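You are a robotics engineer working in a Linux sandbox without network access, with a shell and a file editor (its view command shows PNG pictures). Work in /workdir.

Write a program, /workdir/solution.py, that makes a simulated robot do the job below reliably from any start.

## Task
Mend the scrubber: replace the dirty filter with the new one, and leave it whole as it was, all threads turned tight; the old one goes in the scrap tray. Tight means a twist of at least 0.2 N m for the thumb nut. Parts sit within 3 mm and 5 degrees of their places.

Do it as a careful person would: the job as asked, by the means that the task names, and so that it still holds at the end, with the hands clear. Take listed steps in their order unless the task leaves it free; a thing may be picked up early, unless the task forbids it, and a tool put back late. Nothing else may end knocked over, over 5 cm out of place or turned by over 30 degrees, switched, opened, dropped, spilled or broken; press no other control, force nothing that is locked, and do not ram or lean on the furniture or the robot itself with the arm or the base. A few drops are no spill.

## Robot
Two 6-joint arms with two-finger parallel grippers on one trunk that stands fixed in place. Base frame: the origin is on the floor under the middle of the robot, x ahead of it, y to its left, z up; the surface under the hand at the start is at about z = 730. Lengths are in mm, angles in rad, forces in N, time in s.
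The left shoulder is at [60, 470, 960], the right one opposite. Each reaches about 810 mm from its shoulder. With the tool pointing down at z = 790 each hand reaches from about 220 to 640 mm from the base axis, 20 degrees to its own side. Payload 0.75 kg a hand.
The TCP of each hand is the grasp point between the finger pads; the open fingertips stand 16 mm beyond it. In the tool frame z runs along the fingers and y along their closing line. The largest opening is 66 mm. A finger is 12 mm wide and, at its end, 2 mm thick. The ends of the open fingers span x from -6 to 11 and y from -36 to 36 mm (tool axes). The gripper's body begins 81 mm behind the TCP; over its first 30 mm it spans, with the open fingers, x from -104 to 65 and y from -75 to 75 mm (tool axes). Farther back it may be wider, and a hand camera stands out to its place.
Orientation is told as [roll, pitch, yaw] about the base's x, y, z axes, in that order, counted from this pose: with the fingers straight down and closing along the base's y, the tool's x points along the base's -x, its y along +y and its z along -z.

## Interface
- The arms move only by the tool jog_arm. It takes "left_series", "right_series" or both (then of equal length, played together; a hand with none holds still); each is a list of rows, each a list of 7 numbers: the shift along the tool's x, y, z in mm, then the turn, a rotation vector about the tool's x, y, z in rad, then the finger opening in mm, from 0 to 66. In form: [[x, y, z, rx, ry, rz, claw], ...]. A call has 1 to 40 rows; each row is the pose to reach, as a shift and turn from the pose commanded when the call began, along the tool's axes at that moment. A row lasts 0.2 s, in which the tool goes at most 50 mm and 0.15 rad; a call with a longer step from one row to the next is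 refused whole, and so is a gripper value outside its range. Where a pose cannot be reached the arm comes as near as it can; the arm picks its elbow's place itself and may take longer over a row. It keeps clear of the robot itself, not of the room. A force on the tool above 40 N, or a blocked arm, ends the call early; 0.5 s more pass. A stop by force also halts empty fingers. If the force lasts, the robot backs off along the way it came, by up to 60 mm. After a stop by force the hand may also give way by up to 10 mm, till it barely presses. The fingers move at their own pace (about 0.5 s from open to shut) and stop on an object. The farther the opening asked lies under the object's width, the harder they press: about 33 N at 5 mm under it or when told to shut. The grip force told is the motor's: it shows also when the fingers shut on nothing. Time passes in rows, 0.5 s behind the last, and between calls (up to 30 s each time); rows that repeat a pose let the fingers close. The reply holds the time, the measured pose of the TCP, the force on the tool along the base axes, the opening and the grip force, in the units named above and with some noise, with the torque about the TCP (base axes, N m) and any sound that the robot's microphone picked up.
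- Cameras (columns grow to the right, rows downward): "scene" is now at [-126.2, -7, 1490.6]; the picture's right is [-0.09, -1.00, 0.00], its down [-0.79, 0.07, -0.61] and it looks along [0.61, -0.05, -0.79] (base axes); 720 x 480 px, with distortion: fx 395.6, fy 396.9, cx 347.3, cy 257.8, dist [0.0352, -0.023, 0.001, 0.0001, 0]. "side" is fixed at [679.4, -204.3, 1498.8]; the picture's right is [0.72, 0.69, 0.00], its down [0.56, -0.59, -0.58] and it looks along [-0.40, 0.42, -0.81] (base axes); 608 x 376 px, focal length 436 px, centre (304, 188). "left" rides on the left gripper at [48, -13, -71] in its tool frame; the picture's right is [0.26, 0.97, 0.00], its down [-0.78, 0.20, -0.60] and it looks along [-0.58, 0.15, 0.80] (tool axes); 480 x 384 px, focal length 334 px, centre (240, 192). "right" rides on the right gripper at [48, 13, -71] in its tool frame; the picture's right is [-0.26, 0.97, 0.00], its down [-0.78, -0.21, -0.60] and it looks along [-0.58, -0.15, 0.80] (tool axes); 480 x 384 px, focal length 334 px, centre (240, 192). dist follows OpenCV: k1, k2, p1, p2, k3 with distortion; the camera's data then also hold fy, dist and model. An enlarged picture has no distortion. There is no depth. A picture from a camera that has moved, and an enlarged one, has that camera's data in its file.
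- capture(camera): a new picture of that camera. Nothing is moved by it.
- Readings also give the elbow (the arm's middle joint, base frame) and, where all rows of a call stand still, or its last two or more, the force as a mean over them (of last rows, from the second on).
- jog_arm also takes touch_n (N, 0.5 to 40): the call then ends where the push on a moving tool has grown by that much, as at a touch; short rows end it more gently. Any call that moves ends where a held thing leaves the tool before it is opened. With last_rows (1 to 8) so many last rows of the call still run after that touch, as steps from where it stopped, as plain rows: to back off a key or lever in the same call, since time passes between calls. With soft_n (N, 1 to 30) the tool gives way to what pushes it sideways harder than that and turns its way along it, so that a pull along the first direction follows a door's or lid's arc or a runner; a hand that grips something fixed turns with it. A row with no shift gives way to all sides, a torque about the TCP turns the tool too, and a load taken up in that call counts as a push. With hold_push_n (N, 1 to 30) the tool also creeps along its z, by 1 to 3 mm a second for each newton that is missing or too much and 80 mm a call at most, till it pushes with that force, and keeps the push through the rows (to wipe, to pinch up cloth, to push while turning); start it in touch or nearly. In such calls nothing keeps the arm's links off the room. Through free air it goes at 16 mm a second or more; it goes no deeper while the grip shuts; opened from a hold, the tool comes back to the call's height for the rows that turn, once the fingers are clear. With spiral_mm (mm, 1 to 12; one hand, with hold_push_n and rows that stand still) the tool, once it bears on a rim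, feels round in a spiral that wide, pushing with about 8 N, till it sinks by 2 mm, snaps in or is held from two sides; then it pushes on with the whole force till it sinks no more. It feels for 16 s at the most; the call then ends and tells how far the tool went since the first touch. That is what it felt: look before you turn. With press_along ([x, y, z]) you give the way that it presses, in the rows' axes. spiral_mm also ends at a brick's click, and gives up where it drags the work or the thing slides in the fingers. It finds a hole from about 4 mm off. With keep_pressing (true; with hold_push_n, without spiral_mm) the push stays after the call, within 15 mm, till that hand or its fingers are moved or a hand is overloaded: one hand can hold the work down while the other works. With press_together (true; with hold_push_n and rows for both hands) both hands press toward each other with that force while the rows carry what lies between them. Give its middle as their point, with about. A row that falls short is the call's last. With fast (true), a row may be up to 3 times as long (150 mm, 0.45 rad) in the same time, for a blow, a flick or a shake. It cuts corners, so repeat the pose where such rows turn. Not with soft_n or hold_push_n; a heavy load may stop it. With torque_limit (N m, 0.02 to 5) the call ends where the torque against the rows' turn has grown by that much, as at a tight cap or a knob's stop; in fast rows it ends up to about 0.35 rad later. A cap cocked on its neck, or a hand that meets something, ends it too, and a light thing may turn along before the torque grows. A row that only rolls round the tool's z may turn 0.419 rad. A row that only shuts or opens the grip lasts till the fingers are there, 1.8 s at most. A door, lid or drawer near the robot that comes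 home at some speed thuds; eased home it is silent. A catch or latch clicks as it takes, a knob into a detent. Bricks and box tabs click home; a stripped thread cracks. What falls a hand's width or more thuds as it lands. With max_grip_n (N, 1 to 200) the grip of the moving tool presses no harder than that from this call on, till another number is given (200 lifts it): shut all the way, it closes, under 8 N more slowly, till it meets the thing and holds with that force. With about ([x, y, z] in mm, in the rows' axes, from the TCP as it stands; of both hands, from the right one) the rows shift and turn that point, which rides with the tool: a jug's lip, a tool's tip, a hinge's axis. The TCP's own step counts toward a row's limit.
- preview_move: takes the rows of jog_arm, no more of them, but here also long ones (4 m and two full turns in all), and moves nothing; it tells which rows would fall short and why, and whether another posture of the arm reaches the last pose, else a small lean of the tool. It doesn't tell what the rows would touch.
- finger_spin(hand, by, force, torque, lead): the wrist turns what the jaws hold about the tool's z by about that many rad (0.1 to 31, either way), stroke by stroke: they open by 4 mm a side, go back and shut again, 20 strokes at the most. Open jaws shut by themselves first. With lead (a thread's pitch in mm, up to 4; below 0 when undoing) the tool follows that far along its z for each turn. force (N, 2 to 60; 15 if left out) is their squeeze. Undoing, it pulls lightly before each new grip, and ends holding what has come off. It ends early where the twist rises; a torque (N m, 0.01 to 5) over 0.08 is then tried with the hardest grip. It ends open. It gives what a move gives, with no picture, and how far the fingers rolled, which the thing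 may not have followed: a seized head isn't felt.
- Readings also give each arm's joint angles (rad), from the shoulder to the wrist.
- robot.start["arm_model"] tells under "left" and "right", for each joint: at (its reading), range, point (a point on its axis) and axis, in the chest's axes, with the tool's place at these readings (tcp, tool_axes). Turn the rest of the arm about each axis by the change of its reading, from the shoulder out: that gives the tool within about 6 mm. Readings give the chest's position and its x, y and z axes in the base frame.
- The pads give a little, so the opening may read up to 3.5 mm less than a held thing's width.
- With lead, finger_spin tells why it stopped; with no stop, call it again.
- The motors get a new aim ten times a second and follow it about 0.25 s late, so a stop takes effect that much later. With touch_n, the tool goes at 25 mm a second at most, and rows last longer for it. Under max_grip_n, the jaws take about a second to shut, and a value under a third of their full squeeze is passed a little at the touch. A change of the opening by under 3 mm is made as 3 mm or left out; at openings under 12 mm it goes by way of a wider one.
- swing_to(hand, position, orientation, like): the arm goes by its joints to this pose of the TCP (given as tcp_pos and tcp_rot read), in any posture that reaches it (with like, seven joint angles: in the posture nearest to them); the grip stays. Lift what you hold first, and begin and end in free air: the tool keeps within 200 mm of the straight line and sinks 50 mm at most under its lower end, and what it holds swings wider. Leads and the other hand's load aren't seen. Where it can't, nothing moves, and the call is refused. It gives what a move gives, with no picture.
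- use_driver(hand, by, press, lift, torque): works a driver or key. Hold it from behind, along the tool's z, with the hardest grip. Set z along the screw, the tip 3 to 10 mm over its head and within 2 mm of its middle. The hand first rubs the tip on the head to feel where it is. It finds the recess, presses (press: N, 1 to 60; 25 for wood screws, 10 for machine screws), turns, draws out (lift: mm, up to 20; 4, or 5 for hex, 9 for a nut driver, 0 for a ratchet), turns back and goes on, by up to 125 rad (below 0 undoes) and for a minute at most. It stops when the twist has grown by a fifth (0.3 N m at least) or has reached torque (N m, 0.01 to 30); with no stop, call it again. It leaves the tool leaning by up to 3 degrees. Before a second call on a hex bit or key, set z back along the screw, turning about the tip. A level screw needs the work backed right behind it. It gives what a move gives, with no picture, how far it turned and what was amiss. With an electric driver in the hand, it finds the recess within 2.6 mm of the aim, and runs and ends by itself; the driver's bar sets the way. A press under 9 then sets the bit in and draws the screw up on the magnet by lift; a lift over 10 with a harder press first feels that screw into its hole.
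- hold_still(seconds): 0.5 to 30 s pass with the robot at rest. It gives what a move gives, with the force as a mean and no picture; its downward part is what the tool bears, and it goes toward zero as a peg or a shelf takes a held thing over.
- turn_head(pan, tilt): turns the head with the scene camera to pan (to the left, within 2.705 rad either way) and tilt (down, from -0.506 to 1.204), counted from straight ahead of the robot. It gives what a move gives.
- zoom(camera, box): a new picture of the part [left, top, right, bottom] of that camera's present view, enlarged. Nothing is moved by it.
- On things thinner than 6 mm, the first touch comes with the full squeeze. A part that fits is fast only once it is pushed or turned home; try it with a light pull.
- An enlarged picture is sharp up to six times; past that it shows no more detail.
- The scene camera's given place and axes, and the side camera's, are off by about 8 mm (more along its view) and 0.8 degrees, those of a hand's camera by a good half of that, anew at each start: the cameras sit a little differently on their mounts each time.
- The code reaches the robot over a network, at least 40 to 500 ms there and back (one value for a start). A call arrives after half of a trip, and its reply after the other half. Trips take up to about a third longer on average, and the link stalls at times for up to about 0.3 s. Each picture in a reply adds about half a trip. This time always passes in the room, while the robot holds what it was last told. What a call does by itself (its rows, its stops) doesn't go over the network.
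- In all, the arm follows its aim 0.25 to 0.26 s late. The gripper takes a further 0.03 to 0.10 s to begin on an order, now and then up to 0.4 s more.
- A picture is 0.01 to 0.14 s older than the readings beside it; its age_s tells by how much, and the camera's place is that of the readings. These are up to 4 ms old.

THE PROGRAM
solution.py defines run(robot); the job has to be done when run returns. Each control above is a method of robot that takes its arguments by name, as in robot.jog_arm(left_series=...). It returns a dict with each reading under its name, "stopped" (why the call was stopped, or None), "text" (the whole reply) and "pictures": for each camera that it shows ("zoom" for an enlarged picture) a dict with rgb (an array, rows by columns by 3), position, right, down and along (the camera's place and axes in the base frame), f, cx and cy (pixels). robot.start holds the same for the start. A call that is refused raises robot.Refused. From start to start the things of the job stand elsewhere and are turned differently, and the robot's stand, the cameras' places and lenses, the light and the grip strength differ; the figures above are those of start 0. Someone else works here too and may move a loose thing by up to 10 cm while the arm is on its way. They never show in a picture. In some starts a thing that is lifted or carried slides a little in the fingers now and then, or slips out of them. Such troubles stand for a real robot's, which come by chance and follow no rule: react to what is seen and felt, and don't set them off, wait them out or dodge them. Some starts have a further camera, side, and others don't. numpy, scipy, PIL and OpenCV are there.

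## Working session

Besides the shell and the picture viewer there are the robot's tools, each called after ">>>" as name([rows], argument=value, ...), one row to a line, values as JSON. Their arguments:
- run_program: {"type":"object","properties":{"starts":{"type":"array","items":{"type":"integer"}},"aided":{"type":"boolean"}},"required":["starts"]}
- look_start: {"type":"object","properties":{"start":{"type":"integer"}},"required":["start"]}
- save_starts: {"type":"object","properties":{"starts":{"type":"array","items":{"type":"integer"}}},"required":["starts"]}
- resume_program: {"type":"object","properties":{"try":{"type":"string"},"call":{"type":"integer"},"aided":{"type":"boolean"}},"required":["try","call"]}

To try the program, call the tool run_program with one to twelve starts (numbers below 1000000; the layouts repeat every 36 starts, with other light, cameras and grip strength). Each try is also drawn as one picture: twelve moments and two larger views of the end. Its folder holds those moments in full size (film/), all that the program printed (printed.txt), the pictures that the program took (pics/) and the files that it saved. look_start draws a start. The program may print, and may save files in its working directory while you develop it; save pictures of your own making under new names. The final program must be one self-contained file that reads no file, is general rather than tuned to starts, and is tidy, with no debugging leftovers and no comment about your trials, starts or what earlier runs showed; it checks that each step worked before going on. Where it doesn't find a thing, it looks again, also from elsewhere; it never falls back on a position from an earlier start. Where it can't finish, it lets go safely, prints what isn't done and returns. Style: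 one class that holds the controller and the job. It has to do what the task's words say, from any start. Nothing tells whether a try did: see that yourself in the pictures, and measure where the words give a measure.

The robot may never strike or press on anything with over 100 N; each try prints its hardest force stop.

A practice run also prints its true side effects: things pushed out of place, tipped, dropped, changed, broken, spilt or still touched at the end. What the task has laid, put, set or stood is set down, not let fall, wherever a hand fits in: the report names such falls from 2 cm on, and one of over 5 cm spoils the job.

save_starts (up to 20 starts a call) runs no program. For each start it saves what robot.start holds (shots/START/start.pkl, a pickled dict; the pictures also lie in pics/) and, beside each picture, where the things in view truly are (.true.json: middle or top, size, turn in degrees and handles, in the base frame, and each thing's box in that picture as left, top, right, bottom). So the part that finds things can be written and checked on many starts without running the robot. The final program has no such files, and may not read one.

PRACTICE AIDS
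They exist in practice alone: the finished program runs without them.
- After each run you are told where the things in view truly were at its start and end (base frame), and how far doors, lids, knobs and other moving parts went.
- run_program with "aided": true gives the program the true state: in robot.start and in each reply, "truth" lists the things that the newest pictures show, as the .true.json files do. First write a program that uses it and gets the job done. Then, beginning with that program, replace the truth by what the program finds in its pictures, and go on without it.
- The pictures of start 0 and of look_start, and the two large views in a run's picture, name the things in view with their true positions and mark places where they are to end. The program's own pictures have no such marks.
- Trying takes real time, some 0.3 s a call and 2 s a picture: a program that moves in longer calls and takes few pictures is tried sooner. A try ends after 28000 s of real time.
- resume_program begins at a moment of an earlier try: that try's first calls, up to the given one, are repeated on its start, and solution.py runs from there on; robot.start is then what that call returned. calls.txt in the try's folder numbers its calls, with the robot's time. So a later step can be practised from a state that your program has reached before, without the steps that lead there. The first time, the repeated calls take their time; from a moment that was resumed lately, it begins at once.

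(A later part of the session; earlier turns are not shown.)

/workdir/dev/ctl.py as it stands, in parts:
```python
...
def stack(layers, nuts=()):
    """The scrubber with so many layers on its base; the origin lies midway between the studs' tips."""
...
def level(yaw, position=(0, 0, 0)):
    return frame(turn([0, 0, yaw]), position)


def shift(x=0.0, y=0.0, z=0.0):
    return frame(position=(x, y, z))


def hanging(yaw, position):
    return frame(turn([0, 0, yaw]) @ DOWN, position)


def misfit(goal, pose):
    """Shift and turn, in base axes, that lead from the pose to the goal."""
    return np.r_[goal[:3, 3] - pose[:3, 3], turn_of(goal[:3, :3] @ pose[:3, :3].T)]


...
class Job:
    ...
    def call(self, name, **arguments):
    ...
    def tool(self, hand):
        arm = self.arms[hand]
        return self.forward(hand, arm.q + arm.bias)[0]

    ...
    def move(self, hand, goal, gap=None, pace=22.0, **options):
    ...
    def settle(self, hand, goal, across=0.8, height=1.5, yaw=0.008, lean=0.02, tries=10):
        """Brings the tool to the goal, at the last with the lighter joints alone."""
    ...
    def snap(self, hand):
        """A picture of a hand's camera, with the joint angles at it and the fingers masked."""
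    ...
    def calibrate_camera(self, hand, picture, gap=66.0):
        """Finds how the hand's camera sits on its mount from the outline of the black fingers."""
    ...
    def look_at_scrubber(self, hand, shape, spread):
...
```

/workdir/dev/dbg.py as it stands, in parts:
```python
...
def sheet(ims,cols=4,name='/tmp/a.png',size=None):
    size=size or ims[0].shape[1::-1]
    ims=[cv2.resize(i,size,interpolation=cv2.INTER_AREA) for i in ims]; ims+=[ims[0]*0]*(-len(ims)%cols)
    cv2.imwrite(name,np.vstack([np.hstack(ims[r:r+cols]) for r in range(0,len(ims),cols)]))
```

```bash
cd /workdir; cat dev/ctl.py; cat dev/e4.py; cat dev/dbg.py
```

```text
DOWN = np.diag([-1.0, 1.0, -1.0])
JOINTS = [0, 1, 3, 4, 5, 6]
DEAD = np.array([0.6, 1.5, 2.0, 1.5, 1.5, 2.5]) * 1e-3

BEND = 0.28
NUT_SOLID = (12.7, 12.7, 12.7)
def stack(layers, nuts=()):
    """The scrubber with so many layers on its base; the origin lies midway between the studs' tips."""
    tops = [-64, -46, -24, -8][:layers + 1]
    solids = [(0, 56, 38, 4, -92, -88)] + [(0, 46, 27, 4, a, b) for a, b in zip([-88] + tops, tops)]
    marks = [(0, 23, 23, 23, -8)] if layers == 3 else []
    for x in (-36, 36):
        if x in nuts:
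            solids.append((x, 12.7, 12.7, 12.7, -4, 5))
            marks.append((x, 3.3, 3.3, 3.3, 5))
        else:
            solids.append((x, 3, 3, 3, tops[-1], -1))
    return dict(solids=solids, marks=marks)


def level(yaw, position=(0, 0, 0)):
    return frame(turn([0, 0, yaw]), position)


def shift(x=0.0, y=0.0, z=0.0):
    return frame(position=(x, y, z))


def hanging(yaw, position):
    return frame(turn([0, 0, yaw]) @ DOWN, position)


def misfit(goal, pose):
    """Shift and turn, in base axes, that lead from the pose to the goal."""
    return np.r_[goal[:3, 3] - pose[:3, 3], turn_of(goal[:3, :3] @ pose[:3, :3].T)]


def nudged(pose, step):
    return frame(turn(step[3:]) @ pose[:3, :3], pose[:3, 3] + step[:3])


def finger_corners(gap, side, back):
    """The four corners of a finger's cross section, so far behind its tip (tool frame)."""
    inner, outer = gap / 2 + 0.092 * back, gap / 2 + 2.2 + 0.42 * back
    return np.array([(x, side * y, 16.3 - back) for x in (-1.64 - 0.343 * back, 8.08 + 0.206 * back) for y in (inner, outer)])


def finger_edges(gap):
    """The fingers' outline as their camera sees it, with the background on the left of each tangent."""
    rows = []
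    for side in (-1, 1):
        tip = finger_corners(gap, side, 0)
        for a, b, n in ((finger_corners(gap, side, 32)[0], tip[0], 20), (tip[0], tip[2], 10), (tip[3], finger_corners(gap, side, 16)[3], 16)):
            rows += [[*(a + (b - a) * t), *(side * (b - a) / np.linalg.norm(b - a))] for t in np.linspace(0.12, 0.9, n)]
    return np.array(rows)


class Job:
    def __init__(self, robot):
        self.robot, self.reply, self.arms = robot, robot.start, {}
        self.log = [('start', {}, robot.start)]
        self.truth = robot.start.get('truth')
        chest = np.array([0, 0, 960.])
        for hand, side in (('left', 1), ('right', -1)):
            model = robot.start['arm_model'][hand]
            axes = np.array(model['axis'])[JOINTS]
            mount = np.array([[0.256 * side, -0.776, -0.577], [0.967, 0.2055 * side, 0.153 * side], [0, -0.597, 0.803]])
            mount = frame(Rotation.from_matrix(mount).as_matrix(), (48, -12.8 * side, -71))
            self.arms[hand] = arm = SimpleNamespace(
                at=np.array(model['at'])[JOINTS], limits=np.array(model['range'])[JOINTS],
                points=np.array(model['point'])[JOINTS] + chest, axes=axes / np.linalg.norm(axes, axis=1)[:, None],
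                home=frame(Rotation.from_matrix(np.array(model['tool_axes']).T).as_matrix(), model['tcp'] + chest),
                bias=np.zeros(6), play=np.array([2.5, 20, 5, 2.5, 4, 3]) * 1e-3, state=np.zeros(6), gap=66.0,
                told_mount=mount, mount=mount, views=[])
            arm.q = arm.at.copy()
            upper, fore = arm.points[2] - arm.points[1], arm.points[4] - arm.points[2]
            arm.straight = arm.at[2] - np.arccos(upper @ fore / np.linalg.norm(upper) / np.linalg.norm(fore))

    def call(self, name, **arguments):
        reply = getattr(self.robot, name)(**arguments)
        self.log.append((name, arguments, reply))
        self.truth = reply.get('truth', self.truth)
        if reply.get('stopped'): print('STOP', name, reply['stopped'])
        if 'left_tcp_pos' in reply:
            self.reply = reply
            for hand, arm in self.arms.items():
                read = frame(Rotation.from_euler('xyz', reply[hand + '_tcp_rot']).as_matrix() @ DOWN, reply[hand + '_tcp_pos'])
                arm.q = self.joints_for(hand, read, np.array(reply[hand + '_joint angles'])[JOINTS], 0.001)
        return reply

    def joints_for(self, hand, read, angles, doubt):
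        pose, slope = self.forward(hand, angles)
        weight = np.repeat([1 / 0.2, 1 / 0.001], 3)
        slope = slope * weight[:, None]
        return angles + np.linalg.solve(slope.T @ slope + np.eye(6) / doubt ** 2, slope.T @ (misfit(read, pose) * weight))

    def forward(self, hand, q):
        """The tool's pose at these joint angles, and its slope with each of them."""
        arm, chain, lines = self.arms[hand], np.eye(4), []
        for point, axis, rotation in zip(arm.points, arm.axes, turn(arm.axes * (q - arm.at)[:, None])):
            lines.append((apply(chain, point), chain[:3, :3] @ axis))
            chain = chain @ frame(rotation, point - rotation @ point)
        pose = chain @ arm.home
        points, axes = np.array(lines).transpose(1, 0, 2)
        return pose, np.c_[np.cross(axes, pose[:3, 3] - points), axes].T

    def inverse(self, hand, goal, q):
        """True joint angles near q for the goal; where the arm is too short, the tool leans outward."""
        arm, weight = self.arms[hand], np.repeat([1.0, 20.0], 3)
        low, high = arm.limits[:, 0] + 0.08 + arm.bias, arm.limits[:, 1] - 0.08 + arm.bias
        low[2] = arm.straight + BEND + max(arm.bias[2], 0)
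        for _ in range(60):
            pose, slope = self.forward(hand, q)
            error, slope = misfit(goal, pose) * weight, slope * weight[:, None]
            step = np.linalg.solve(slope.T @ slope + np.eye(6) * 0.1, slope.T @ error)
            blocked = ((q < low + 1e-6) & (step < 0)) | ((q > high - 1e-6) & (step > 0))
            if blocked.any():
                slope = slope * ~blocked
                step = np.linalg.solve(slope.T @ slope + np.eye(6) * 0.1, slope.T @ error)
            last, q = q, np.clip(q + step * min(1, 0.3 / (abs(step).max() + 1e-9)), low, high)
            if abs(q - last).max() < 2e-5:
                break
        return q

    def reachable(self, hand, goal):
        arm = self.arms[hand]
        return self.forward(hand, self.inverse(hand, goal, arm.q + arm.bias))[0]

    def tool(self, hand):
        arm = self.arms[hand]
        return self.forward(hand, arm.q + arm.bias)[0]

    def play_rows(self, hand, aims, **options):
        """Sends aims (poses from the present command), split where they are too far apart for a row."""
        poses = [np.eye(4)]
        for aim in aims:
            start, way = poses[-1], misfit(aim, poses[-1])
            count = int(max(np.linalg.norm(way[:3]) / 45, np.linalg.norm(way[3:]) / 0.14)) + 1
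            poses += [nudged(start, way * (i + 1) / count) for i in range(count)]
        for i in range(0, len(poses) - 1, 40):
            part = [inv(poses[i]) @ pose for pose in poses[i + 1:i + 41]]
            rows = np.round([[*p[:3, 3], *turn_of(p[:3, :3]), self.arms[hand].gap] for p in part], 4).tolist()
            reply = self.call('jog_arm', **{hand + '_series': rows}, **options)
            if reply['stopped']:
                break
        return reply

    def drive(self, hand, path, rest=1, **options):
        """Runs through joint readings; each joint is led by its friction's share so that it keeps to them."""
        arm, aims = self.arms[hand], []
        before, mark, state = arm.q, arm.q, arm.state
        origin = inv(self.forward(hand, arm.q + arm.state * arm.play)[0])
        for q in path:
            moved = abs(q - mark) > DEAD
            state, mark = np.where(moved, np.sign(q - mark), state), np.where(moved, q, mark)
            aims.append(origin @ self.forward(hand, q + state * arm.play)[0])
        reply = self.play_rows(hand, aims + aims[-1:] * rest, **options)
        short, went = q - arm.q, arm.q - before
        self.log.append(('mv', dict(hand=hand, s0=arm.state.copy(), s1=state, want=q - before, short=short, q=q), {}))
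        arm.state = np.where(state * went > 0.003, state, np.clip(state + short / arm.play, -1, 1))
        return reply

    def move(self, hand, goal, gap=None, pace=22.0, **options):
        arm, start = self.arms[hand], self.tool(hand)
        arm.gap = arm.gap if gap is None else gap
        way, path = misfit(goal, start), [arm.q]
        count = int(max(np.linalg.norm(way[:3]) / pace, np.linalg.norm(way[3:]) / 0.12)) + 1
        for i in range(1, count + 1):
            path.append(self.inverse(hand, nudged(start, way * i / count), path[-1] + arm.bias) - arm.bias)
        return self.drive(hand, path[1:], **options)

    def settle(self, hand, goal, across=0.8, height=1.5, yaw=0.008, lean=0.02, tries=10):
        """Brings the tool to the goal, at the last with the lighter joints alone."""
        arm, goal = self.arms[hand], self.reachable(hand, goal)
        hist = []
        for i in range(tries):
            pose, slope = self.forward(hand, arm.q + arm.bias)
            off = misfit(goal, pose)
            hist.append('%.1f/%.1f/%.0f/%.0f' % (np.hypot(*off[:2]), off[2], np.hypot(*off[3:5]) * 1e3, off[5] * 1e3))
            if np.linalg.norm(off[:3]) > 12 or np.hypot(*off[3:5]) > lean:
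                self.move(hand, goal, pace=8)
            elif np.hypot(*off[:2]) > across or abs(off[2]) > height or abs(off[5]) > yaw:
                lift = abs(off[2]) > height
                weight = np.array([3, 3, 3 * lift, 60, 60, 200])
                slope = slope * weight[:, None] * [1, lift, 0, 1, 1, 1]
                step = np.linalg.solve(slope.T @ slope + np.eye(6) * 400, slope.T @ (off * weight))
                self.drive(hand, [arm.q + step * 0.4, arm.q + step * 0.8])
            else:
                break
        print('settle', ' '.join(hist))

    def grip(self, hand, gap, **options):
        self.arms[hand].gap = gap
        return self.play_rows(hand, [np.eye(4)] * 2, **options)

    def snap(self, hand):
        """A picture of a hand's camera, with the joint angles at it and the fingers masked."""
        arm, picture = self.arms[hand], dict(self.call('capture', camera=hand)['pictures'][hand])
        picture['q'] = self.joints_for(hand, camera_of(picture) @ inv(arm.told_mount), arm.q, 0.002)
        picture['gap'] = self.reply[hand + '_finger_gap']
        mask = np.zeros(picture['rgb'].shape[:2], np.uint8)
        for side in (-1, 1):
            corners = np.vstack([finger_corners(picture['gap'], side, back) for back in (0, 60)])
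            cv2.fillConvexPoly(mask, cv2.convexHull(pixels(picture, apply(inv(arm.mount), corners)).astype(np.int32)), 1)
        picture['mask'] = cv2.dilate(mask, np.ones((7, 7), np.uint8)) > 0
        return picture

    def eye(self, hand, picture):
        arm = self.arms[hand]
        return self.forward(hand, picture['q'] + arm.bias)[0] @ arm.mount

    def calibrate_camera(self, hand, picture, gap=66.0):
        """Finds how the hand's camera sits on its mount from the outline of the black fingers."""
        arm, edges = self.arms[hand], finger_edges(gap)
        grey = np.sqrt(picture['rgb'].astype(np.float32).max(2))
        dark = dict(picture, rgb=np.repeat(np.clip(grey, 0, 10.5)[..., None] * 24, 3, 2))
        rng, best, spread = np.random.default_rng(0), np.zeros((1, 3)), np.array([4.5, 3.5, 5.0])
        for blur in (10, 7, 5, 3.5, 2.5, 1.5):
            soft = cv2.GaussianBlur(dark['rgb'][..., 0], (0, 0), blur / 1.5)
            offsets = best[rng.integers(len(best), size=2500)] + rng.normal(size=(2500, 3)) * (spread if blur == 10 else blur / 5)
            points = (edges[:, :3] - arm.told_mount[:3, 3] - offsets[:, None]) @ arm.told_mount[:3, :3]
            uv = pixels(picture, points)
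            along = pixels(picture, points + 0.1 * edges[:, 3:] @ arm.told_mount[:3, :3]) - uv
            normal = along[..., ::-1] * (1, -1) / np.linalg.norm(along, axis=2, keepdims=True) * blur
            a, b = (cv2.remap(soft, (uv + k * normal).astype(np.float32), None, cv2.INTER_LINEAR, borderMode=cv2.BORDER_REPLICATE) for k in (-1, 1))
            best = offsets[np.argsort(-(b - a).mean(1))[:40]]
        guess = inv(frame(arm.told_mount[:3, :3], arm.told_mount[:3, 3] + best[0]))
        fit = refine(dark, guess, edges, (4, 3, 2, 2), doubt=(5, 0.006))
        arm.mount = arm.finger_mount = inv(fit.pose)
        return fit

    def look_at_scrubber(self, hand, shape, spread):
        arm, picture = self.arms[hand], self.snap(hand)
        guess = inv(self.eye(hand, picture)) @ self.scrubber
        fit = locate(picture, guess, shape, spread)
        self.log.append(('fit', dict(fit=vars(fit), pic={k: v for k, v in picture.items() if k not in ('soft', 'field')}), {}))
        print('look %.2f' % fit.share, np.round(misfit(self.eye(hand, picture) @ fit.pose, self.scrubber) * [1, 1, 1, 57.3, 57.3, 57.3], 1))
        if fit.share > 0.5:
            noise = inv(fit.firmness + np.eye(6) * 1e-3) * 4 + np.diag(np.repeat([0.4, 0.003], 3) ** 2)
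            arm.views.append((picture['q'], fit.pose, np.linalg.cholesky(inv(noise)).T))
            self.calibrate_arm(hand)
        return fit

    def calibrate_arm(self, hand):
        """Fits the joints' offsets, the camera's mount and the scrubber's place to all views of the scrubber."""
        arm = self.arms[hand]

        def unpack(x):
            return x[:6], nudged(arm.finger_mount, x[6:12]), nudged(self.surveyed, np.r_[x[12:15], 0, 0, x[15]])

        def residuals(x):
            bias, mount, scrubber = unpack(x)
            rows = [weight @ misfit(seen, inv(self.forward(hand, q + bias)[0] @ mount) @ scrubber) for q, seen, weight in arm.views]
            return np.concatenate(rows + [x / doubts])

        doubts = np.array([0.02, 0.04, 0.08, 0.08, 0.08, 0.1, 0.4, 0.4, 0.4, 0.005, 0.005, 0.005, 12, 12, 5, 0.03])
        best = least_squares(residuals, np.zeros(16), x_scale=doubts, loss='soft_l1', f_scale=2.0)
        arm.bias, arm.mount, self.scrubber = unpack(best.x)
        print('cal', np.round(best.x[:6] * 1e3), np.round(best.x[6:9], 1), np.round(best.x[9:12] * 1e3), np.round(best.x[12:15], 1), '%.1f' % np.degrees(best.x[15]), 'cost %.1f' % best.cost)
import pickle
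from scipy.optimize import least_squares
np.set_printoptions(precision=1,suppress=True,linewidth=200)
def tr(j,n): return [(t['centre'],t['yaw'],t['tilt']) for t in j.truth if t['name']==n]
def brief(r,h='left'): return ' | '.join(l for l in r['text'].split('\n') if not l.startswith(('right','chest','head','left_elbow','left joints')))
def run(robot):
    j=Job(robot); a=j.arms['left']; h='left'
    c=np.array(tr(j,'air scrubber base')[0][0])
    j.scrubber=j.surveyed=level(np.pi/2,[c[0],c[1],831])
    try:
        for hh in j.arms: j.calibrate_camera(hh,robot.start['pictures'][hh])
        j.move('right',hanging(0,[330,-300,1000]))
        S=stack(3,(-36,36)); sp=[12,12,6,.05,.05,.07]
        for yaw,back,z in ((0.0,55,930),(0.9,30,900),(-1.2,30,880)):
            p=j.scrubber[:3,3]-back*np.array([np.cos(yaw),np.sin(yaw),0]); p[2]=z
            j.move(h,hanging(yaw,p)); j.look_at_scrubber(h,S,sp); sp=[3,3,3,.02,.02,.02]
        for x in (36,-36):
            nut=lambda z: j.scrubber@shift(x,0,z)@hanging(-np.pi/2-0.8,(0,0,0))
            j.move(h,nut(45),gap=40); j.settle(h,nut(25),2,3)
            j.settle(h,nut(11.5)); j.look_at_scrubber(h,S,sp); j.settle(h,nut(11.5))
            for k in range(3):
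                r=j.call('finger_spin',hand=h,by=-31,lead=-1.0,force=30)
                print(brief(r)); print(misfit(j.tool(h),nut(11.5)),tr(j,'thumb nut'))
                j.call('capture',camera=h); print(tr(j,'thumb nut'))
                if j.reply['left_grasp_force']>3: break
            a.gap=10 if j.reply['left_grasp_force']>3 else 40
            j.move(h,nut(50),pace=5); j.call('capture',camera=h); print(tr(j,'thumb nut'),tr(j,'air scrubber base'))
            j.call('zoom',camera='scene',box=[190,200,340,300])
            p=j.scrubber[:3,3]+[-110,90+x,0]; j.move(h,hanging(0,[p[0],p[1],880])); j.move(h,hanging(0,[p[0],p[1],780]))
            r=j.move(h,hanging(0,[p[0],p[1],735]),pace=4,touch_n=4); print(brief(r),j.tool(h)[:3,3]); j.call('capture',camera=h); print(tr(j,'thumb nut'))
            j.grip(h,40); j.move(h,hanging(0,[p[0]-15,p[1],800])); j.call('capture',camera=h); j.move(h,hanging(0,[p[0],p[1],880])); print(tr(j,'thumb nut'))
            S=stack(3,(-36,))
    finally: pickle.dump(j.log,open('log.pkl','wb'))
from see import *
import pickle
np.set_printoptions(precision=2,suppress=True,linewidth=200)
def draw(p,pose,edges,good=None,sc=1,im=None,gam=0.7):
    if im is None: im=cv2.resize(np.uint8(255*(p['rgb'][...,::-1]/255.)**gam),None,fx=sc,fy=sc,interpolation=cv2.INTER_CUBIC)
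    for i,q in enumerate(pixels(p,apply(pose,edges[:,:3]))):
        if abs(q).max()<5000: cv2.circle(im,tuple(int(v) for v in np.round((q+.5)*sc-.5)),1,(0,255,0) if good is None or len(good)!=len(edges) or good[i]>.5 else (255,0,255),-1)
    return im
def rectify(p,pose,z=0,s=8,a=56,b=36,gam=0.7):
    X,Y=np.meshgrid(np.arange(-a,a,1/s),np.arange(b,-b,-1/s))
    u=pixels(p,apply(pose,np.stack([X,Y,z+0*X],-1))).astype(np.float32)
    return np.uint8(255*(cv2.remap(np.ascontiguousarray(p['rgb'][...,::-1]),u,None,cv2.INTER_CUBIC)/255.)**gam)
def sheet(ims,cols=4,name='/tmp/a.png',size=None):
    size=size or ims[0].shape[1::-1]
    ims=[cv2.resize(i,size,interpolation=cv2.INTER_AREA) for i in ims]; ims+=[ims[0]*0]*(-len(ims)%cols)
    cv2.imwrite(name,np.vstack([np.hstack(ims[r:r+cols]) for r in range(0,len(ims),cols)]))
```

View /workdir/start0/pics/000_scene.png

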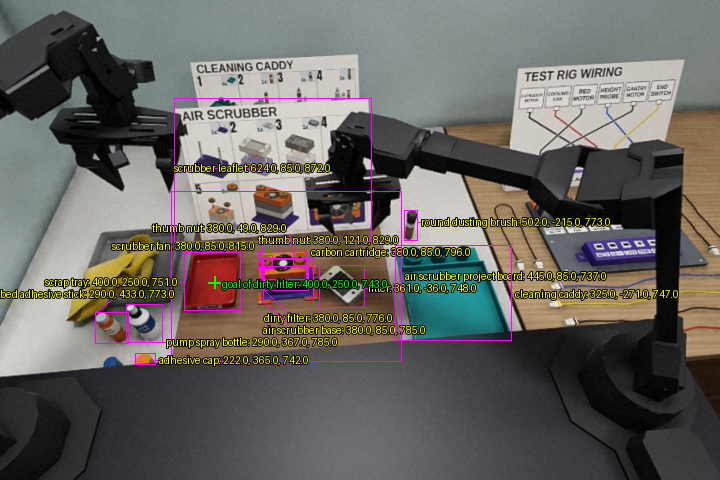

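View /workdir/start0/pics/000_side.png

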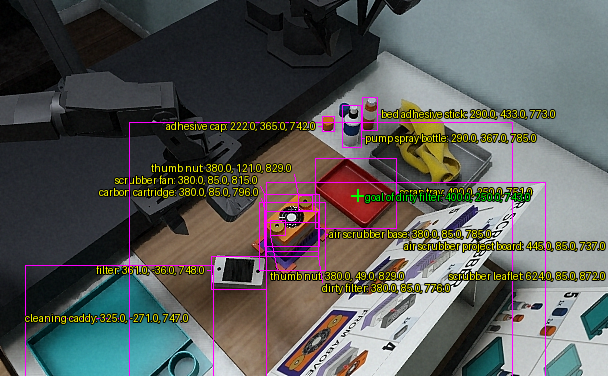

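```bash
cd /workdir; cat runs/008_start3/printed.txt | cut -c1-600; ls runs/008_start3 runs/008_start3/pics; cat runs/008_start3/calls.txt | cut -c1-150
```

```text
look 0.80 [-2.1 -2.2 -0.6 -1.2  1.3 -2.3]
cal [  5.   2.  -2. -30.   4.  42.] [ 0. -0. -0.] [-0. -0. -0.] [ 2.5  3.9 -0. ] -0.3 cost 0.3
look 0.77 [ 0.3  0.5  0.4  0.3 -0.1 -0. ]
cal [  6.   4.  -3. -29.  -0.  48.] [ 0.  0. -0.] [-3.  2. -0.] [ 2.2  2.9 -0.5] 0.0 cost 0.7
look 0.78 [ 0.   0.2 -0.  -0.   0.3  0. ]
cal [  5.   2.  -2. -30.  -2.  44.] [-0.1 -0.   0. ] [-5.  2.  0.] [2.9 3.1 0.3] -0.2 cost 1.3
settle 0.6/-19.7/7/6 1.1/-0.7/1/-1
settle 1.1/-14.2/1/-1 1.5/-1.3/4/-2 0.5/1.1/3/-1
look 0.81 [-0.   0.2  0.3 -0.   0.1  0. ]
cal [  6.   2.  -4. -30.   0.  45.] [-0.1 -0.1  0. ] [-5.  2.  1.] [2.9 3.2 1.2] -0.2 cost 1.6
settle 0.5/1.2/2/-1
time: 93.0 | left_tcp_pos: [429.1, 74.5, 847.8] | left_tcp_rot: [0.033, -0.002, 1.789] | left_wrist_force: [-2.8, 3.6, -0.4] | left_mean force: [-2.19, 2.46, -0.25] | left_moment: [0.04, 0.02, 0.01] | left_finger_gap: 59.5 | left_grasp_force: 0.1 | left_joint angles: [0.81, 0.792, 0.0, 1.051, 0.03, 1.316, 2.592] | fingers rolled: -6.336 | strokes: 7
[-1.4  1.7  4.3  0.  -0.   2.6] [([429.0, 71.0, 830.0], -90.0, 0), ([429.0, -1.0, 829.0], -90.0, 0)]
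[([429.0, 71.0, 830.0], -90.0, 0), ([429.0, -1.0, 829.0], -90.0, 0)]
time: 165.1 | left_tcp_pos: [432.7, 70.5, 841.5] | left_tcp_rot: [0.044, -0.002, 1.822] | left_wrist_force: [1.4, -1.0, 0.1] | left_mean force: [1.41, -1.53, 0.24] | left_moment: [-0.01, 0.03, 0.01] | left_finger_gap: 65.5 | left_grasp_force: 0.1 | left_joint angles: [0.806, 0.827, 0.0, 1.005, 0.04, 1.33, 2.618] | fingers rolled: -3.159 | strokes: 3
[ 2.3 -2.3 -2.1  0.  -0.   2.7] [([430.0, 71.0, 831.0], 82.0, 0), ([430.0, -1.0, 829.0], -90.0, 0)]
[([430.0, 71.0, 831.0], 82.0, 0), ([430.0, -1.0, 829.0], -90.0, 0)]
STOP finger_spin the arm has no room for the strokes
time: 192.0 | left_tcp_pos: [432.3, 69.5, 847.5] | left_tcp_rot: [0.052, 0.024, 1.44] | left_wrist_force: [3.3, -5.3, 6.4] | left_moment: [0.17, -0.01, -0.09] | left_finger_gap: 24.5 | left_grasp_force: 33.2 | left_joint angles: [0.803, 0.824, 0.0, 0.993, 0.054, 1.349, 2.229] | fingers rolled: -0.052 | strokes: 3 | stopped: the arm has no room for the strokes
[ 1.8 -3.2  3.8  0.   0.   2.3] [([431.0, 71.0, 831.0], 85.0, 1), ([432.0, -1.0, 830.0], -90.0, 1)]
[([431.0, 71.0, 831.0], 85.0, 1), ([432.0, -1.0, 830.0], -90.0, 1)]
[([434.0, 69.0, 867.0], -44.0, 14), ([364.0, 74.0, 851.0], 176.0, 14)] [([407.0, 64.0, 816.0], 176.0, 14)]
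STOP jog_arm stopped in row 4 (left hand): the force on the tool passed its limit at 44 N (the readings are from after the stop); the commanded pose is now the measured one
STOP jog_arm stopped in row 3 (left hand): the force on the tool changed by as much as was asked; the commanded pose now lies on the row's line, as far along as the tool got
time: 202.9 | left_tcp_pos: [324.7, 155.3, 859.7] | left_tcp_rot: [-0.061, -0.028, -0.007] | left_wrist_force: [-1.3, 1.9, 0.9] | left_moment: [-0.12, -0.13, 0.01] | left_finger_gap: 17.0 | left_grasp_force: 24.3 | left_joint angles: [0.862, 0.316, 0.0, 1.847, 0.024, 0.915, 0.84] | stops so far: 1, the hardest at 44 N | stopped in row 3 (left hand): the force on the tool changed by as much as was asked; the commanded pose now lies on the row's line, as far along as the tool got [327.5 155.9 860.1]
[([339.0, 153.0, 848.0], 2.0, 12), ([281.0, 112.0, 835.0], -145.0, 12)]
STOP jog_arm stopped in row 4 (left hand): the force on the tool passed its limit at 46 N (the readings are from after the stop); the commanded pose is now the measured one
[([343.0, 139.0, 849.0], 13.0, 13), ([285.0, 100.0, 831.0], -145.0, 13)]
settle 1.2/-16.1/10/1 0.4/3.2/8/1 0.6/3.9/8/-1 1.1/-1.6/4/2
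settle 1.2/-15.1/7/2 2.6/-3.0/8/3 1.0/-0.2/6/-2 1.4/4.9/14/-4 2.7/-3.0/10/-1 2.0/-3.3/15/4 1.3/-1.0/2/-2 1.7/1.1/10/-3 0.6/0.3/7/-3
look 0.11 [ 0.5  4.5 -3.4 -1.9 -3.8 -1.9]
settle 0.6/0.3/7/-3
STOP finger_spin the jaws are shut, and hold nothing
time: 227.7 | left_tcp_pos: [428.9, 1.9, 833.1] | left_tcp_rot: [-0.033, 0.0, -0.838] | left_wrist_force: [5.1, -5.6, 0.2] | left_mean force: [4.93, -6.18, 0.37] | left_moment: [0.09, 0.04, -0.01] | left_finger_gap: 0.0 | left_grasp_force: 25.9 | left_joint angles: [0.892, 1.119, 0.0, 0.468, 0.033, 1.555, 0.052] | stops so far: 2, the hardest at 46 N | fingers rolled: 0.0 | strokes: 0 | stopped: the jaws are shut, and hold nothing
[ -1.4   1.  -10.5  -0.    0.    0. ] [([343.0, 139.0, 849.0], 13.0, 13), ([285.0, 100.0, 831.0], -145.0, 13)]
[([343.0, 139.0, 849.0], 13.0, 13), ([285.0, 100.0, 831.0], -145.0, 13)]
[([343.0, 139.0, 849.0], 13.0, 13), ([285.0, 100.0, 831.0], -145.0, 13)] [([322.0, 125.0, 796.0], -146.0, 13)]
STOP jog_arm stopped in row 6 (left hand): the force on the tool passed its limit at 43 N (the readings are from after the stop); the commanded pose is now the measured one
STOP jog_arm stopped in row 3 (left hand): the force on the tool changed by as much as was asked; the commanded pose now lies on the row's line, as far along as the tool got
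time: 237.0 | left_tcp_pos: [337.7, 74.3, 846.7] | left_tcp_rot: [-0.115, -0.053, -0.017] | left_wrist_force: [-0.2, 1.5, 5.0] | left_moment: [-0.05, -0.09, -0.02] | left_finger_gap: 10.0 | left_grasp_force: 0.1 | left_joint angles: [0.948, 0.508, 0.0, 1.58, 0.033, 0.932, 0.908] | stops so far: 3, the hardest at 46 N | stopped in row 3 (left hand): the force on the tool changed by as much as was asked; the commanded pose now lies on the row's line, as far along as the tool got [340.1  74.7 847. ]
[([362.0, 120.0, 851.0], 14.0, 19), ([304.0, 80.0, 838.0], -145.0, 19)]
STOP jog_arm stopped in row 4 (left hand): the force on the tool passed its limit at 47 N (the readings are from after the stop); the commanded pose is now the measured one
[([347.0, 141.0, 850.0], 11.0, 13), ([289.0, 103.0, 831.0], -147.0, 14)]
runs/008_start3:
calls.txt
film
film.png
log.pkl
pics
printed.txt
solution.py

runs/008_start3/pics:
000_left.json
000_left.png
000_right.json
000_right.png
000_scene.json
000_scene.png
000_side.json
000_side.png
004_left.json
004_left.png
006_left.json
006_left.png
009_left.json
009_left.png
015_left.json
015_left.png
018_left.json
018_left.png
021_left.json
021_left.png
024_left.json
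024_left.png
026_left.json
026_left.png
027_zoom.json
027_zoom.png
032_left.json
032_left.png
035_left.json
035_left.png
050_left.json
050_left.png
053_left.json
053_left.png
055_left.json
055_left.png
056_zoom.json
056_zoom.png
060_left.json
060_left.png
064_left.json
064_left.png
1 3.1 s jog_arm
2 6.1 s jog_arm
3 6.2 s capture
4 9.1 s jog_arm
5 9.3 s capture
6 14.2 s jog_arm
7 14.4 s capture
8 16.5 s jog_arm
9 18.1 s jog_arm
10 19.4 s jog_arm
11 20.7 s jog_arm
12 20.8 s capture
13 93.0 s finger_spin
14 93.2 s capture
15 165.1 s finger_spin
16 165.3 s capture
17 192.0 s finger_spin
18 192.2 s capture
19 197.0 s jog_arm
20 197.2 s capture
21 197.5 s zoom
22 199.9 s jog_arm
23 201.5 s jog_arm
24 202.9 s jog_arm
25 203.2 s capture
26 204.5 s jog_arm
27 206.0 s jog_arm
28 206.2 s capture
29 207.5 s jog_arm
30 210.3 s jog_arm
31 211.8 s jog_arm
32 213.1 s jog_arm
33 214.4 s jog_arm
34 215.7 s jog_arm
35 217.0 s jog_arm
36 218.3 s jog_arm
37 219.6 s jog_arm
38 220.9 s jog_arm
39 222.3 s jog_arm
40 223.6 s jog_arm
41 224.9 s jog_arm
42 225.1 s capture
43 227.7 s finger_spin
44 227.9 s capture
45 230.9 s jog_arm
46 231.1 s capture
47 231.4 s zoom
48 233.9 s jog_arm
49 235.7 s jog_arm
50 237.0 s jog_arm
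51 237.2 s capture
52 238.6 s jog_arm
53 240.2 s jog_arm
54 240.4 s capture
55 241.8 s jog_arm
```

```bash
cd /workdir/dev; python -c "
from dbg import *
ims=[cv2.imread('../runs/008_start3/pics/%s.png'%n) for n in ['004_left','006_left','009_left','015_left','018_left','024_left']]
sheet(ims,3)"
```

```text
(no output)
```

View /tmp/a.png

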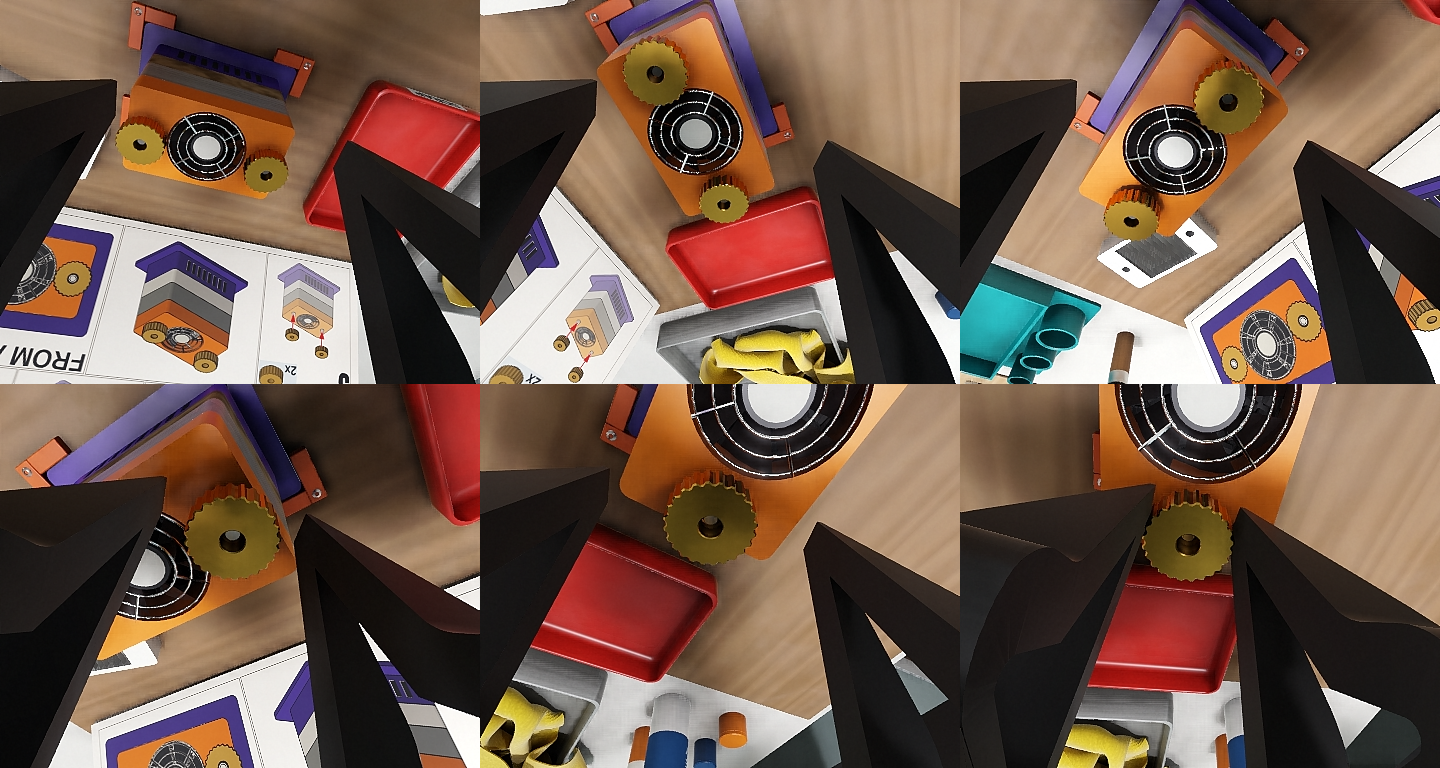

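```bash
cd /workdir/dev; cat > e5.py <<'EOF'
import pickle
from scipy.optimize import least_squares
np.set_printoptions(precision=1,suppress=True,linewidth=200)
def tr(j,n): return [(t['centre'],t['yaw'],t['tilt']) for t in j.truth if t['name']==n]
def brief(r,h='left'): return 't%.0f F%s M%s gap%.1f gf%.0f J7 %.2f %s'%(r['time'],r.get(h+'_mean force',r[h+'_wrist_force']),r[h+'_moment'],r[h+'_finger_gap'],r[h+'_grasp_force'],r[h+'_joint angles'][6],r['stopped'] or '')
def roll(j,h,by,gap,first=True,**o):
    n=int(abs(by)/0.41)+1
    rows=[[0,0,0,0,0,0,gap]]*first+[[0,0,0,0,0,-by*(i+1)/n,gap] for i in range(n)]
    j.arms[h].gap=gap; j.arms[h].state[5]=np.sign(by)
    return j.call('jog_arm',**{h+'_series':rows},**o)
def run(robot):
    j=Job(robot); a=j.arms['left']; h='left'
    c=np.array(tr(j,'air scrubber base')[0][0])
    j.scrubber=j.surveyed=level(np.pi/2,[c[0],c[1],831])
    try:
        for hh in j.arms: j.calibrate_camera(hh,robot.start['pictures'][hh])
        j.move('right',hanging(0,[330,-300,1000]))
        S=stack(3,(-36,36)); sp=[12,12,6,.05,.05,.07]
        for yaw,back,z in ((0.9,30,930),(-0.6,30,890),(-2.2,30,880)):
            p=j.scrubber[:3,3]-back*np.array([np.cos(yaw),np.sin(yaw),0]); p[2]=z
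            j.move(h,hanging(yaw,p)); j.look_at_scrubber(h,S,sp); sp=[3,3,3,.02,.02,.02]
        for x in (36,):
            nut=lambda z: j.scrubber@shift(x,0,z)@hanging(-np.pi/2-3.5,(0,0,0))
            j.move(h,nut(45),gap=40); j.settle(h,nut(25),2,3)
            j.settle(h,nut(12.5)); j.look_at_scrubber(h,S,sp); j.settle(h,nut(12.5))
            for k in range(12):
                r=roll(j,h,2.7-a.q[5],0)
                print(k,brief(r),misfit(j.tool(h),nut(12.5))[:3]); j.snap(h); print('   ',tr(j,'thumb nut'),tr(j,'air scrubber base'))
                r=roll(j,h,-2.7-a.q[5],38)
                print(k,brief(r),misfit(j.tool(h),nut(12.5))[:3]); j.snap(h); print('   ',tr(j,'thumb nut'),tr(j,'air scrubber base'))
    finally: pickle.dump(j.log,open('log.pkl','wb'))
EOF
cat see.py ctl.py e5.py > ../solution.py
```

```text
(no output)
```

>>> run_program(starts=[3], aided=true)

```text
start 3: the program ran to its end; ended at 140 s after 68 calls; force stops 0; side effects: none; picture: runs/009_start3/film.png
truly, at the start (base frame, mm): filter middle [490.0, -89.0, 748.0], turned 74.0 degrees; carbon cartridge middle [430.0, 35.0, 796.0], turned -90.0 degrees; scrubber fan middle [430.0, 35.0, 815.0], turned -90.0 degrees; thumb nut middle [430.0, 71.0, 829.0], turned -90.0 degrees; thumb nut middle [430.0, -1.0, 829.0], turned -90.0 degrees; dirty filter middle [430.0, 35.0, 776.0], turned -90.0 degrees; scrap top [450.0, 200.0, 743.0], turned -90.0 degrees; pump spray bottle middle [340.0, 317.0, 785.0], turned -90.0 degrees; scrap tray middle [450.0, 200.0, 751.0], turned -90.0 degrees; adhesive cap middle [272.0, 315.0, 742.0], turned -90.0 degrees; air scrubber base middle [430.0, 35.0, 785.0], turned -90.0 degrees; bed adhesive stick middle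 [340.0, 383.0, 773.0], turned -90.0 degrees; spray cap middle [272.0, 375.0, 743.0], turned -90.0 degrees; air scrubber project board middle [495.0, 35.0, 737.0], turned -90.0 degrees; cleaning caddy middle [375.0, -321.0, 747.0], turned -90.0 degrees; yellow cloth middle [479.0, 415.0, 756.0], its own corners [[490.0, 419.0, 735.0], [581.0, 361.0, 772.0], [542.0, 378.0, 764.0], [406.0, 457.0, 731.0]], 22% lying open
truly, at the end (base frame, mm): filter middle [490.0, -89.0, 748.0], turned 74.0 degrees; carbon cartridge middle [430.0, 35.0, 796.0], turned -90.0 degrees; scrubber fan middle [430.0, 35.0, 815.0], turned -90.0 degrees; thumb nut middle [405.0, 118.0, 752.0], turned 37.0 degrees; thumb nut middle [430.0, -1.0, 829.0], turned -90.0 degrees; dirty filter middle [430.0, 35.0, 776.0], turned -90.0 degrees; scrap top [450.0, 200.0, 743.0], turned -90.0 degrees; air scrubber base middle [430.0, 35.0, 785.0], turned -90.0 degrees; air scrubber project board middle [495.0, 35.0, 737.0], turned -90.0 degrees; scrap tray middle [450.0, 200.0, 751.0], turned -90.0 degrees; scrubber leaflet middle [674.0, 35.0, 872.0], turned -90.0 degrees; pump spray bottle middle [340.0, 317.0, 785.0], turned -90.0 degrees; cleaning caddy middle [375.0, -321.0, 747.0], turned -90.0 degrees; adhesive cap middle [272.0, 315.0, 742.0], turned -90.0 degrees; round dusting brush middle [552.0, -265.0, 773.0], turned -90.0 degrees; bed adhesive stick middle [340.0, 383.0, 773.0], turned -90.0 degrees
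 -0.7] M[-0.12, -0.1, 0.04] gap37.5 gf0 J7 -2.68  [-1.5 -0.3 -3.2]
    [([430.0, 71.0, 834.0], -46.0, 0), ([430.0, -1.0, 829.0], -90.0, 0)] [([430.0, 35.0, 785.0], -90.0, 0)]
6 t93 F[-2.2, 4.0, 7.7] M[-0.14, -0.02, -0.02] gap24.5 gf33 J7 2.68  [ 0.4  1.2 -2. ]
    [([430.0, 71.0, 835.0], -99.0, 0), ([431.0, -1.0, 829.0], -90.0, 0)] [([430.0, 35.0, 785.0], -90.0, 0)]
6 t97 F[-3.3, 4.0, -0.3] M[0.02, -0.04, -0.01] gap38.5 gf0 J7 -2.68  [-0.8 -0.1 -2.6]
    [([430.0, 71.0, 835.0], -99.0, 0), ([430.0, -1.0, 829.0], -90.0, 0)] [([430.0, 35.0, 785.0], -90.0, 0)]
7 t101 F[0.1, 2.4, 8.2] M[-0.01, -0.07, -0.01] gap24.8 gf33 J7 2.68  [ 0.4  0.5 -2.6]
    [([430.0, 71.0, 835.0], -151.0, 0), ([430.0, -1.0, 829.0], -90.0, 0)] [([430.0, 35.0, 785.0], -90.0, 0)]
7 t106 F[-4.8, 5.2, -1.0] M[-0.1, -0.06, 0.08] gap37.8 gf0 J7 -2.67  [-1.3  0.1 -2.8]
    [([430.0, 71.0, 835.0], -151.0, 0), ([430.0, -1.0, 829.0], -90.0, 0)] [([430.0, 35.0, 785.0], -90.0, 0)]
8 t110 F[-6.5, 7.4, -0.5] M[-0.04, -0.1, 0.0] gap24.8 gf34 J7 2.67  [ 0.4  1.4 -2.3]
    [([431.0, 71.0, 836.0], 156.0, 0), ([431.0, -1.0, 829.0], -90.0, 0)] [([431.0, 35.0, 785.0], -90.0, 0)]
8 t114 F[-0.4, 0.1, 0.0] M[-0.06, -0.02, 0.01] gap37.8 gf0 J7 -2.67  [-0.9 -0.1 -4.4]
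    [([431.0, 71.0, 835.0], 156.0, 0), ([431.0, -1.0, 829.0], -90.0, 0)] [([431.0, 35.0, 785.0], -90.0, 0)]
9 t118 F[2.9, -0.9, 1.6] M[0.07, 0.11, 0.02] gap23.2 gf33 J7 2.67  [-0.1  0.7 -4.5]
    [([430.0, 71.0, 836.0], 103.0, 1), ([430.0, -1.0, 829.0], -90.0, 0)] [([430.0, 35.0, 785.0], -90.0, 0)]
9 t122 F[-3.0, 3.6, -0.5] M[-0.01, -0.05, 0.0] gap38.2 gf0 J7 -2.67  [-1.7 -0.2 -4.4]
    [([430.0, 70.0, 835.0], 103.0, 0), ([430.0, -1.0, 829.0], -90.0, 0)] [([430.0, 35.0, 785.0], -90.0, 0)]
10 t127 F[1.4, -1.2, 1.1] M[0.1, 0.07, -0.03] gap23.0 gf33 J7 2.67  [-0.8 -1.2 -2.8]
    [([430.0, 68.0, 838.0], 49.0, 1), ([430.0, -1.0, 829.0], -90.0, 0)] [([430.0, 35.0, 785.0], -90.0, 0)]
10 t131 F[-5.3, 4.1, -0.7] M[-0.1, -0.09, 0.0] gap38.0 gf0 J7 -2.67  [-1.4 -0.4 -4.5]
    [([430.0, 71.0, 835.0], 48.0, 0), ([430.0, -1.0, 829.0], -90.0, 0)] [([430.0, 35.0, 785.0], -90.0, 0)]
11 t135 F[-2.4, 4.0, -0.1] M[-0.04, -0.07, 0.0] gap23.2 gf33 J7 2.67  [ 0.7 -0.2 -3.1]
    [([431.0, 69.0, 837.0], -5.0, 1), ([430.0, -1.0, 829.0], -90.0, 0)] [([430.0, 35.0, 785.0], -90.0, 0)]
11 t140 F[-2.5, 2.6, 0.4] M[-0.04, -0.09, 0.0] gap38.2 gf0 J7 -2.68  [-0.9 -0.8 -4.4]
    [([405.0, 118.0, 752.0], 37.0, 90), ([430.0, -1.0, 829.0], -90.0, 0)] [([430.0, 35.0, 785.0], -90.0, 0)]
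```

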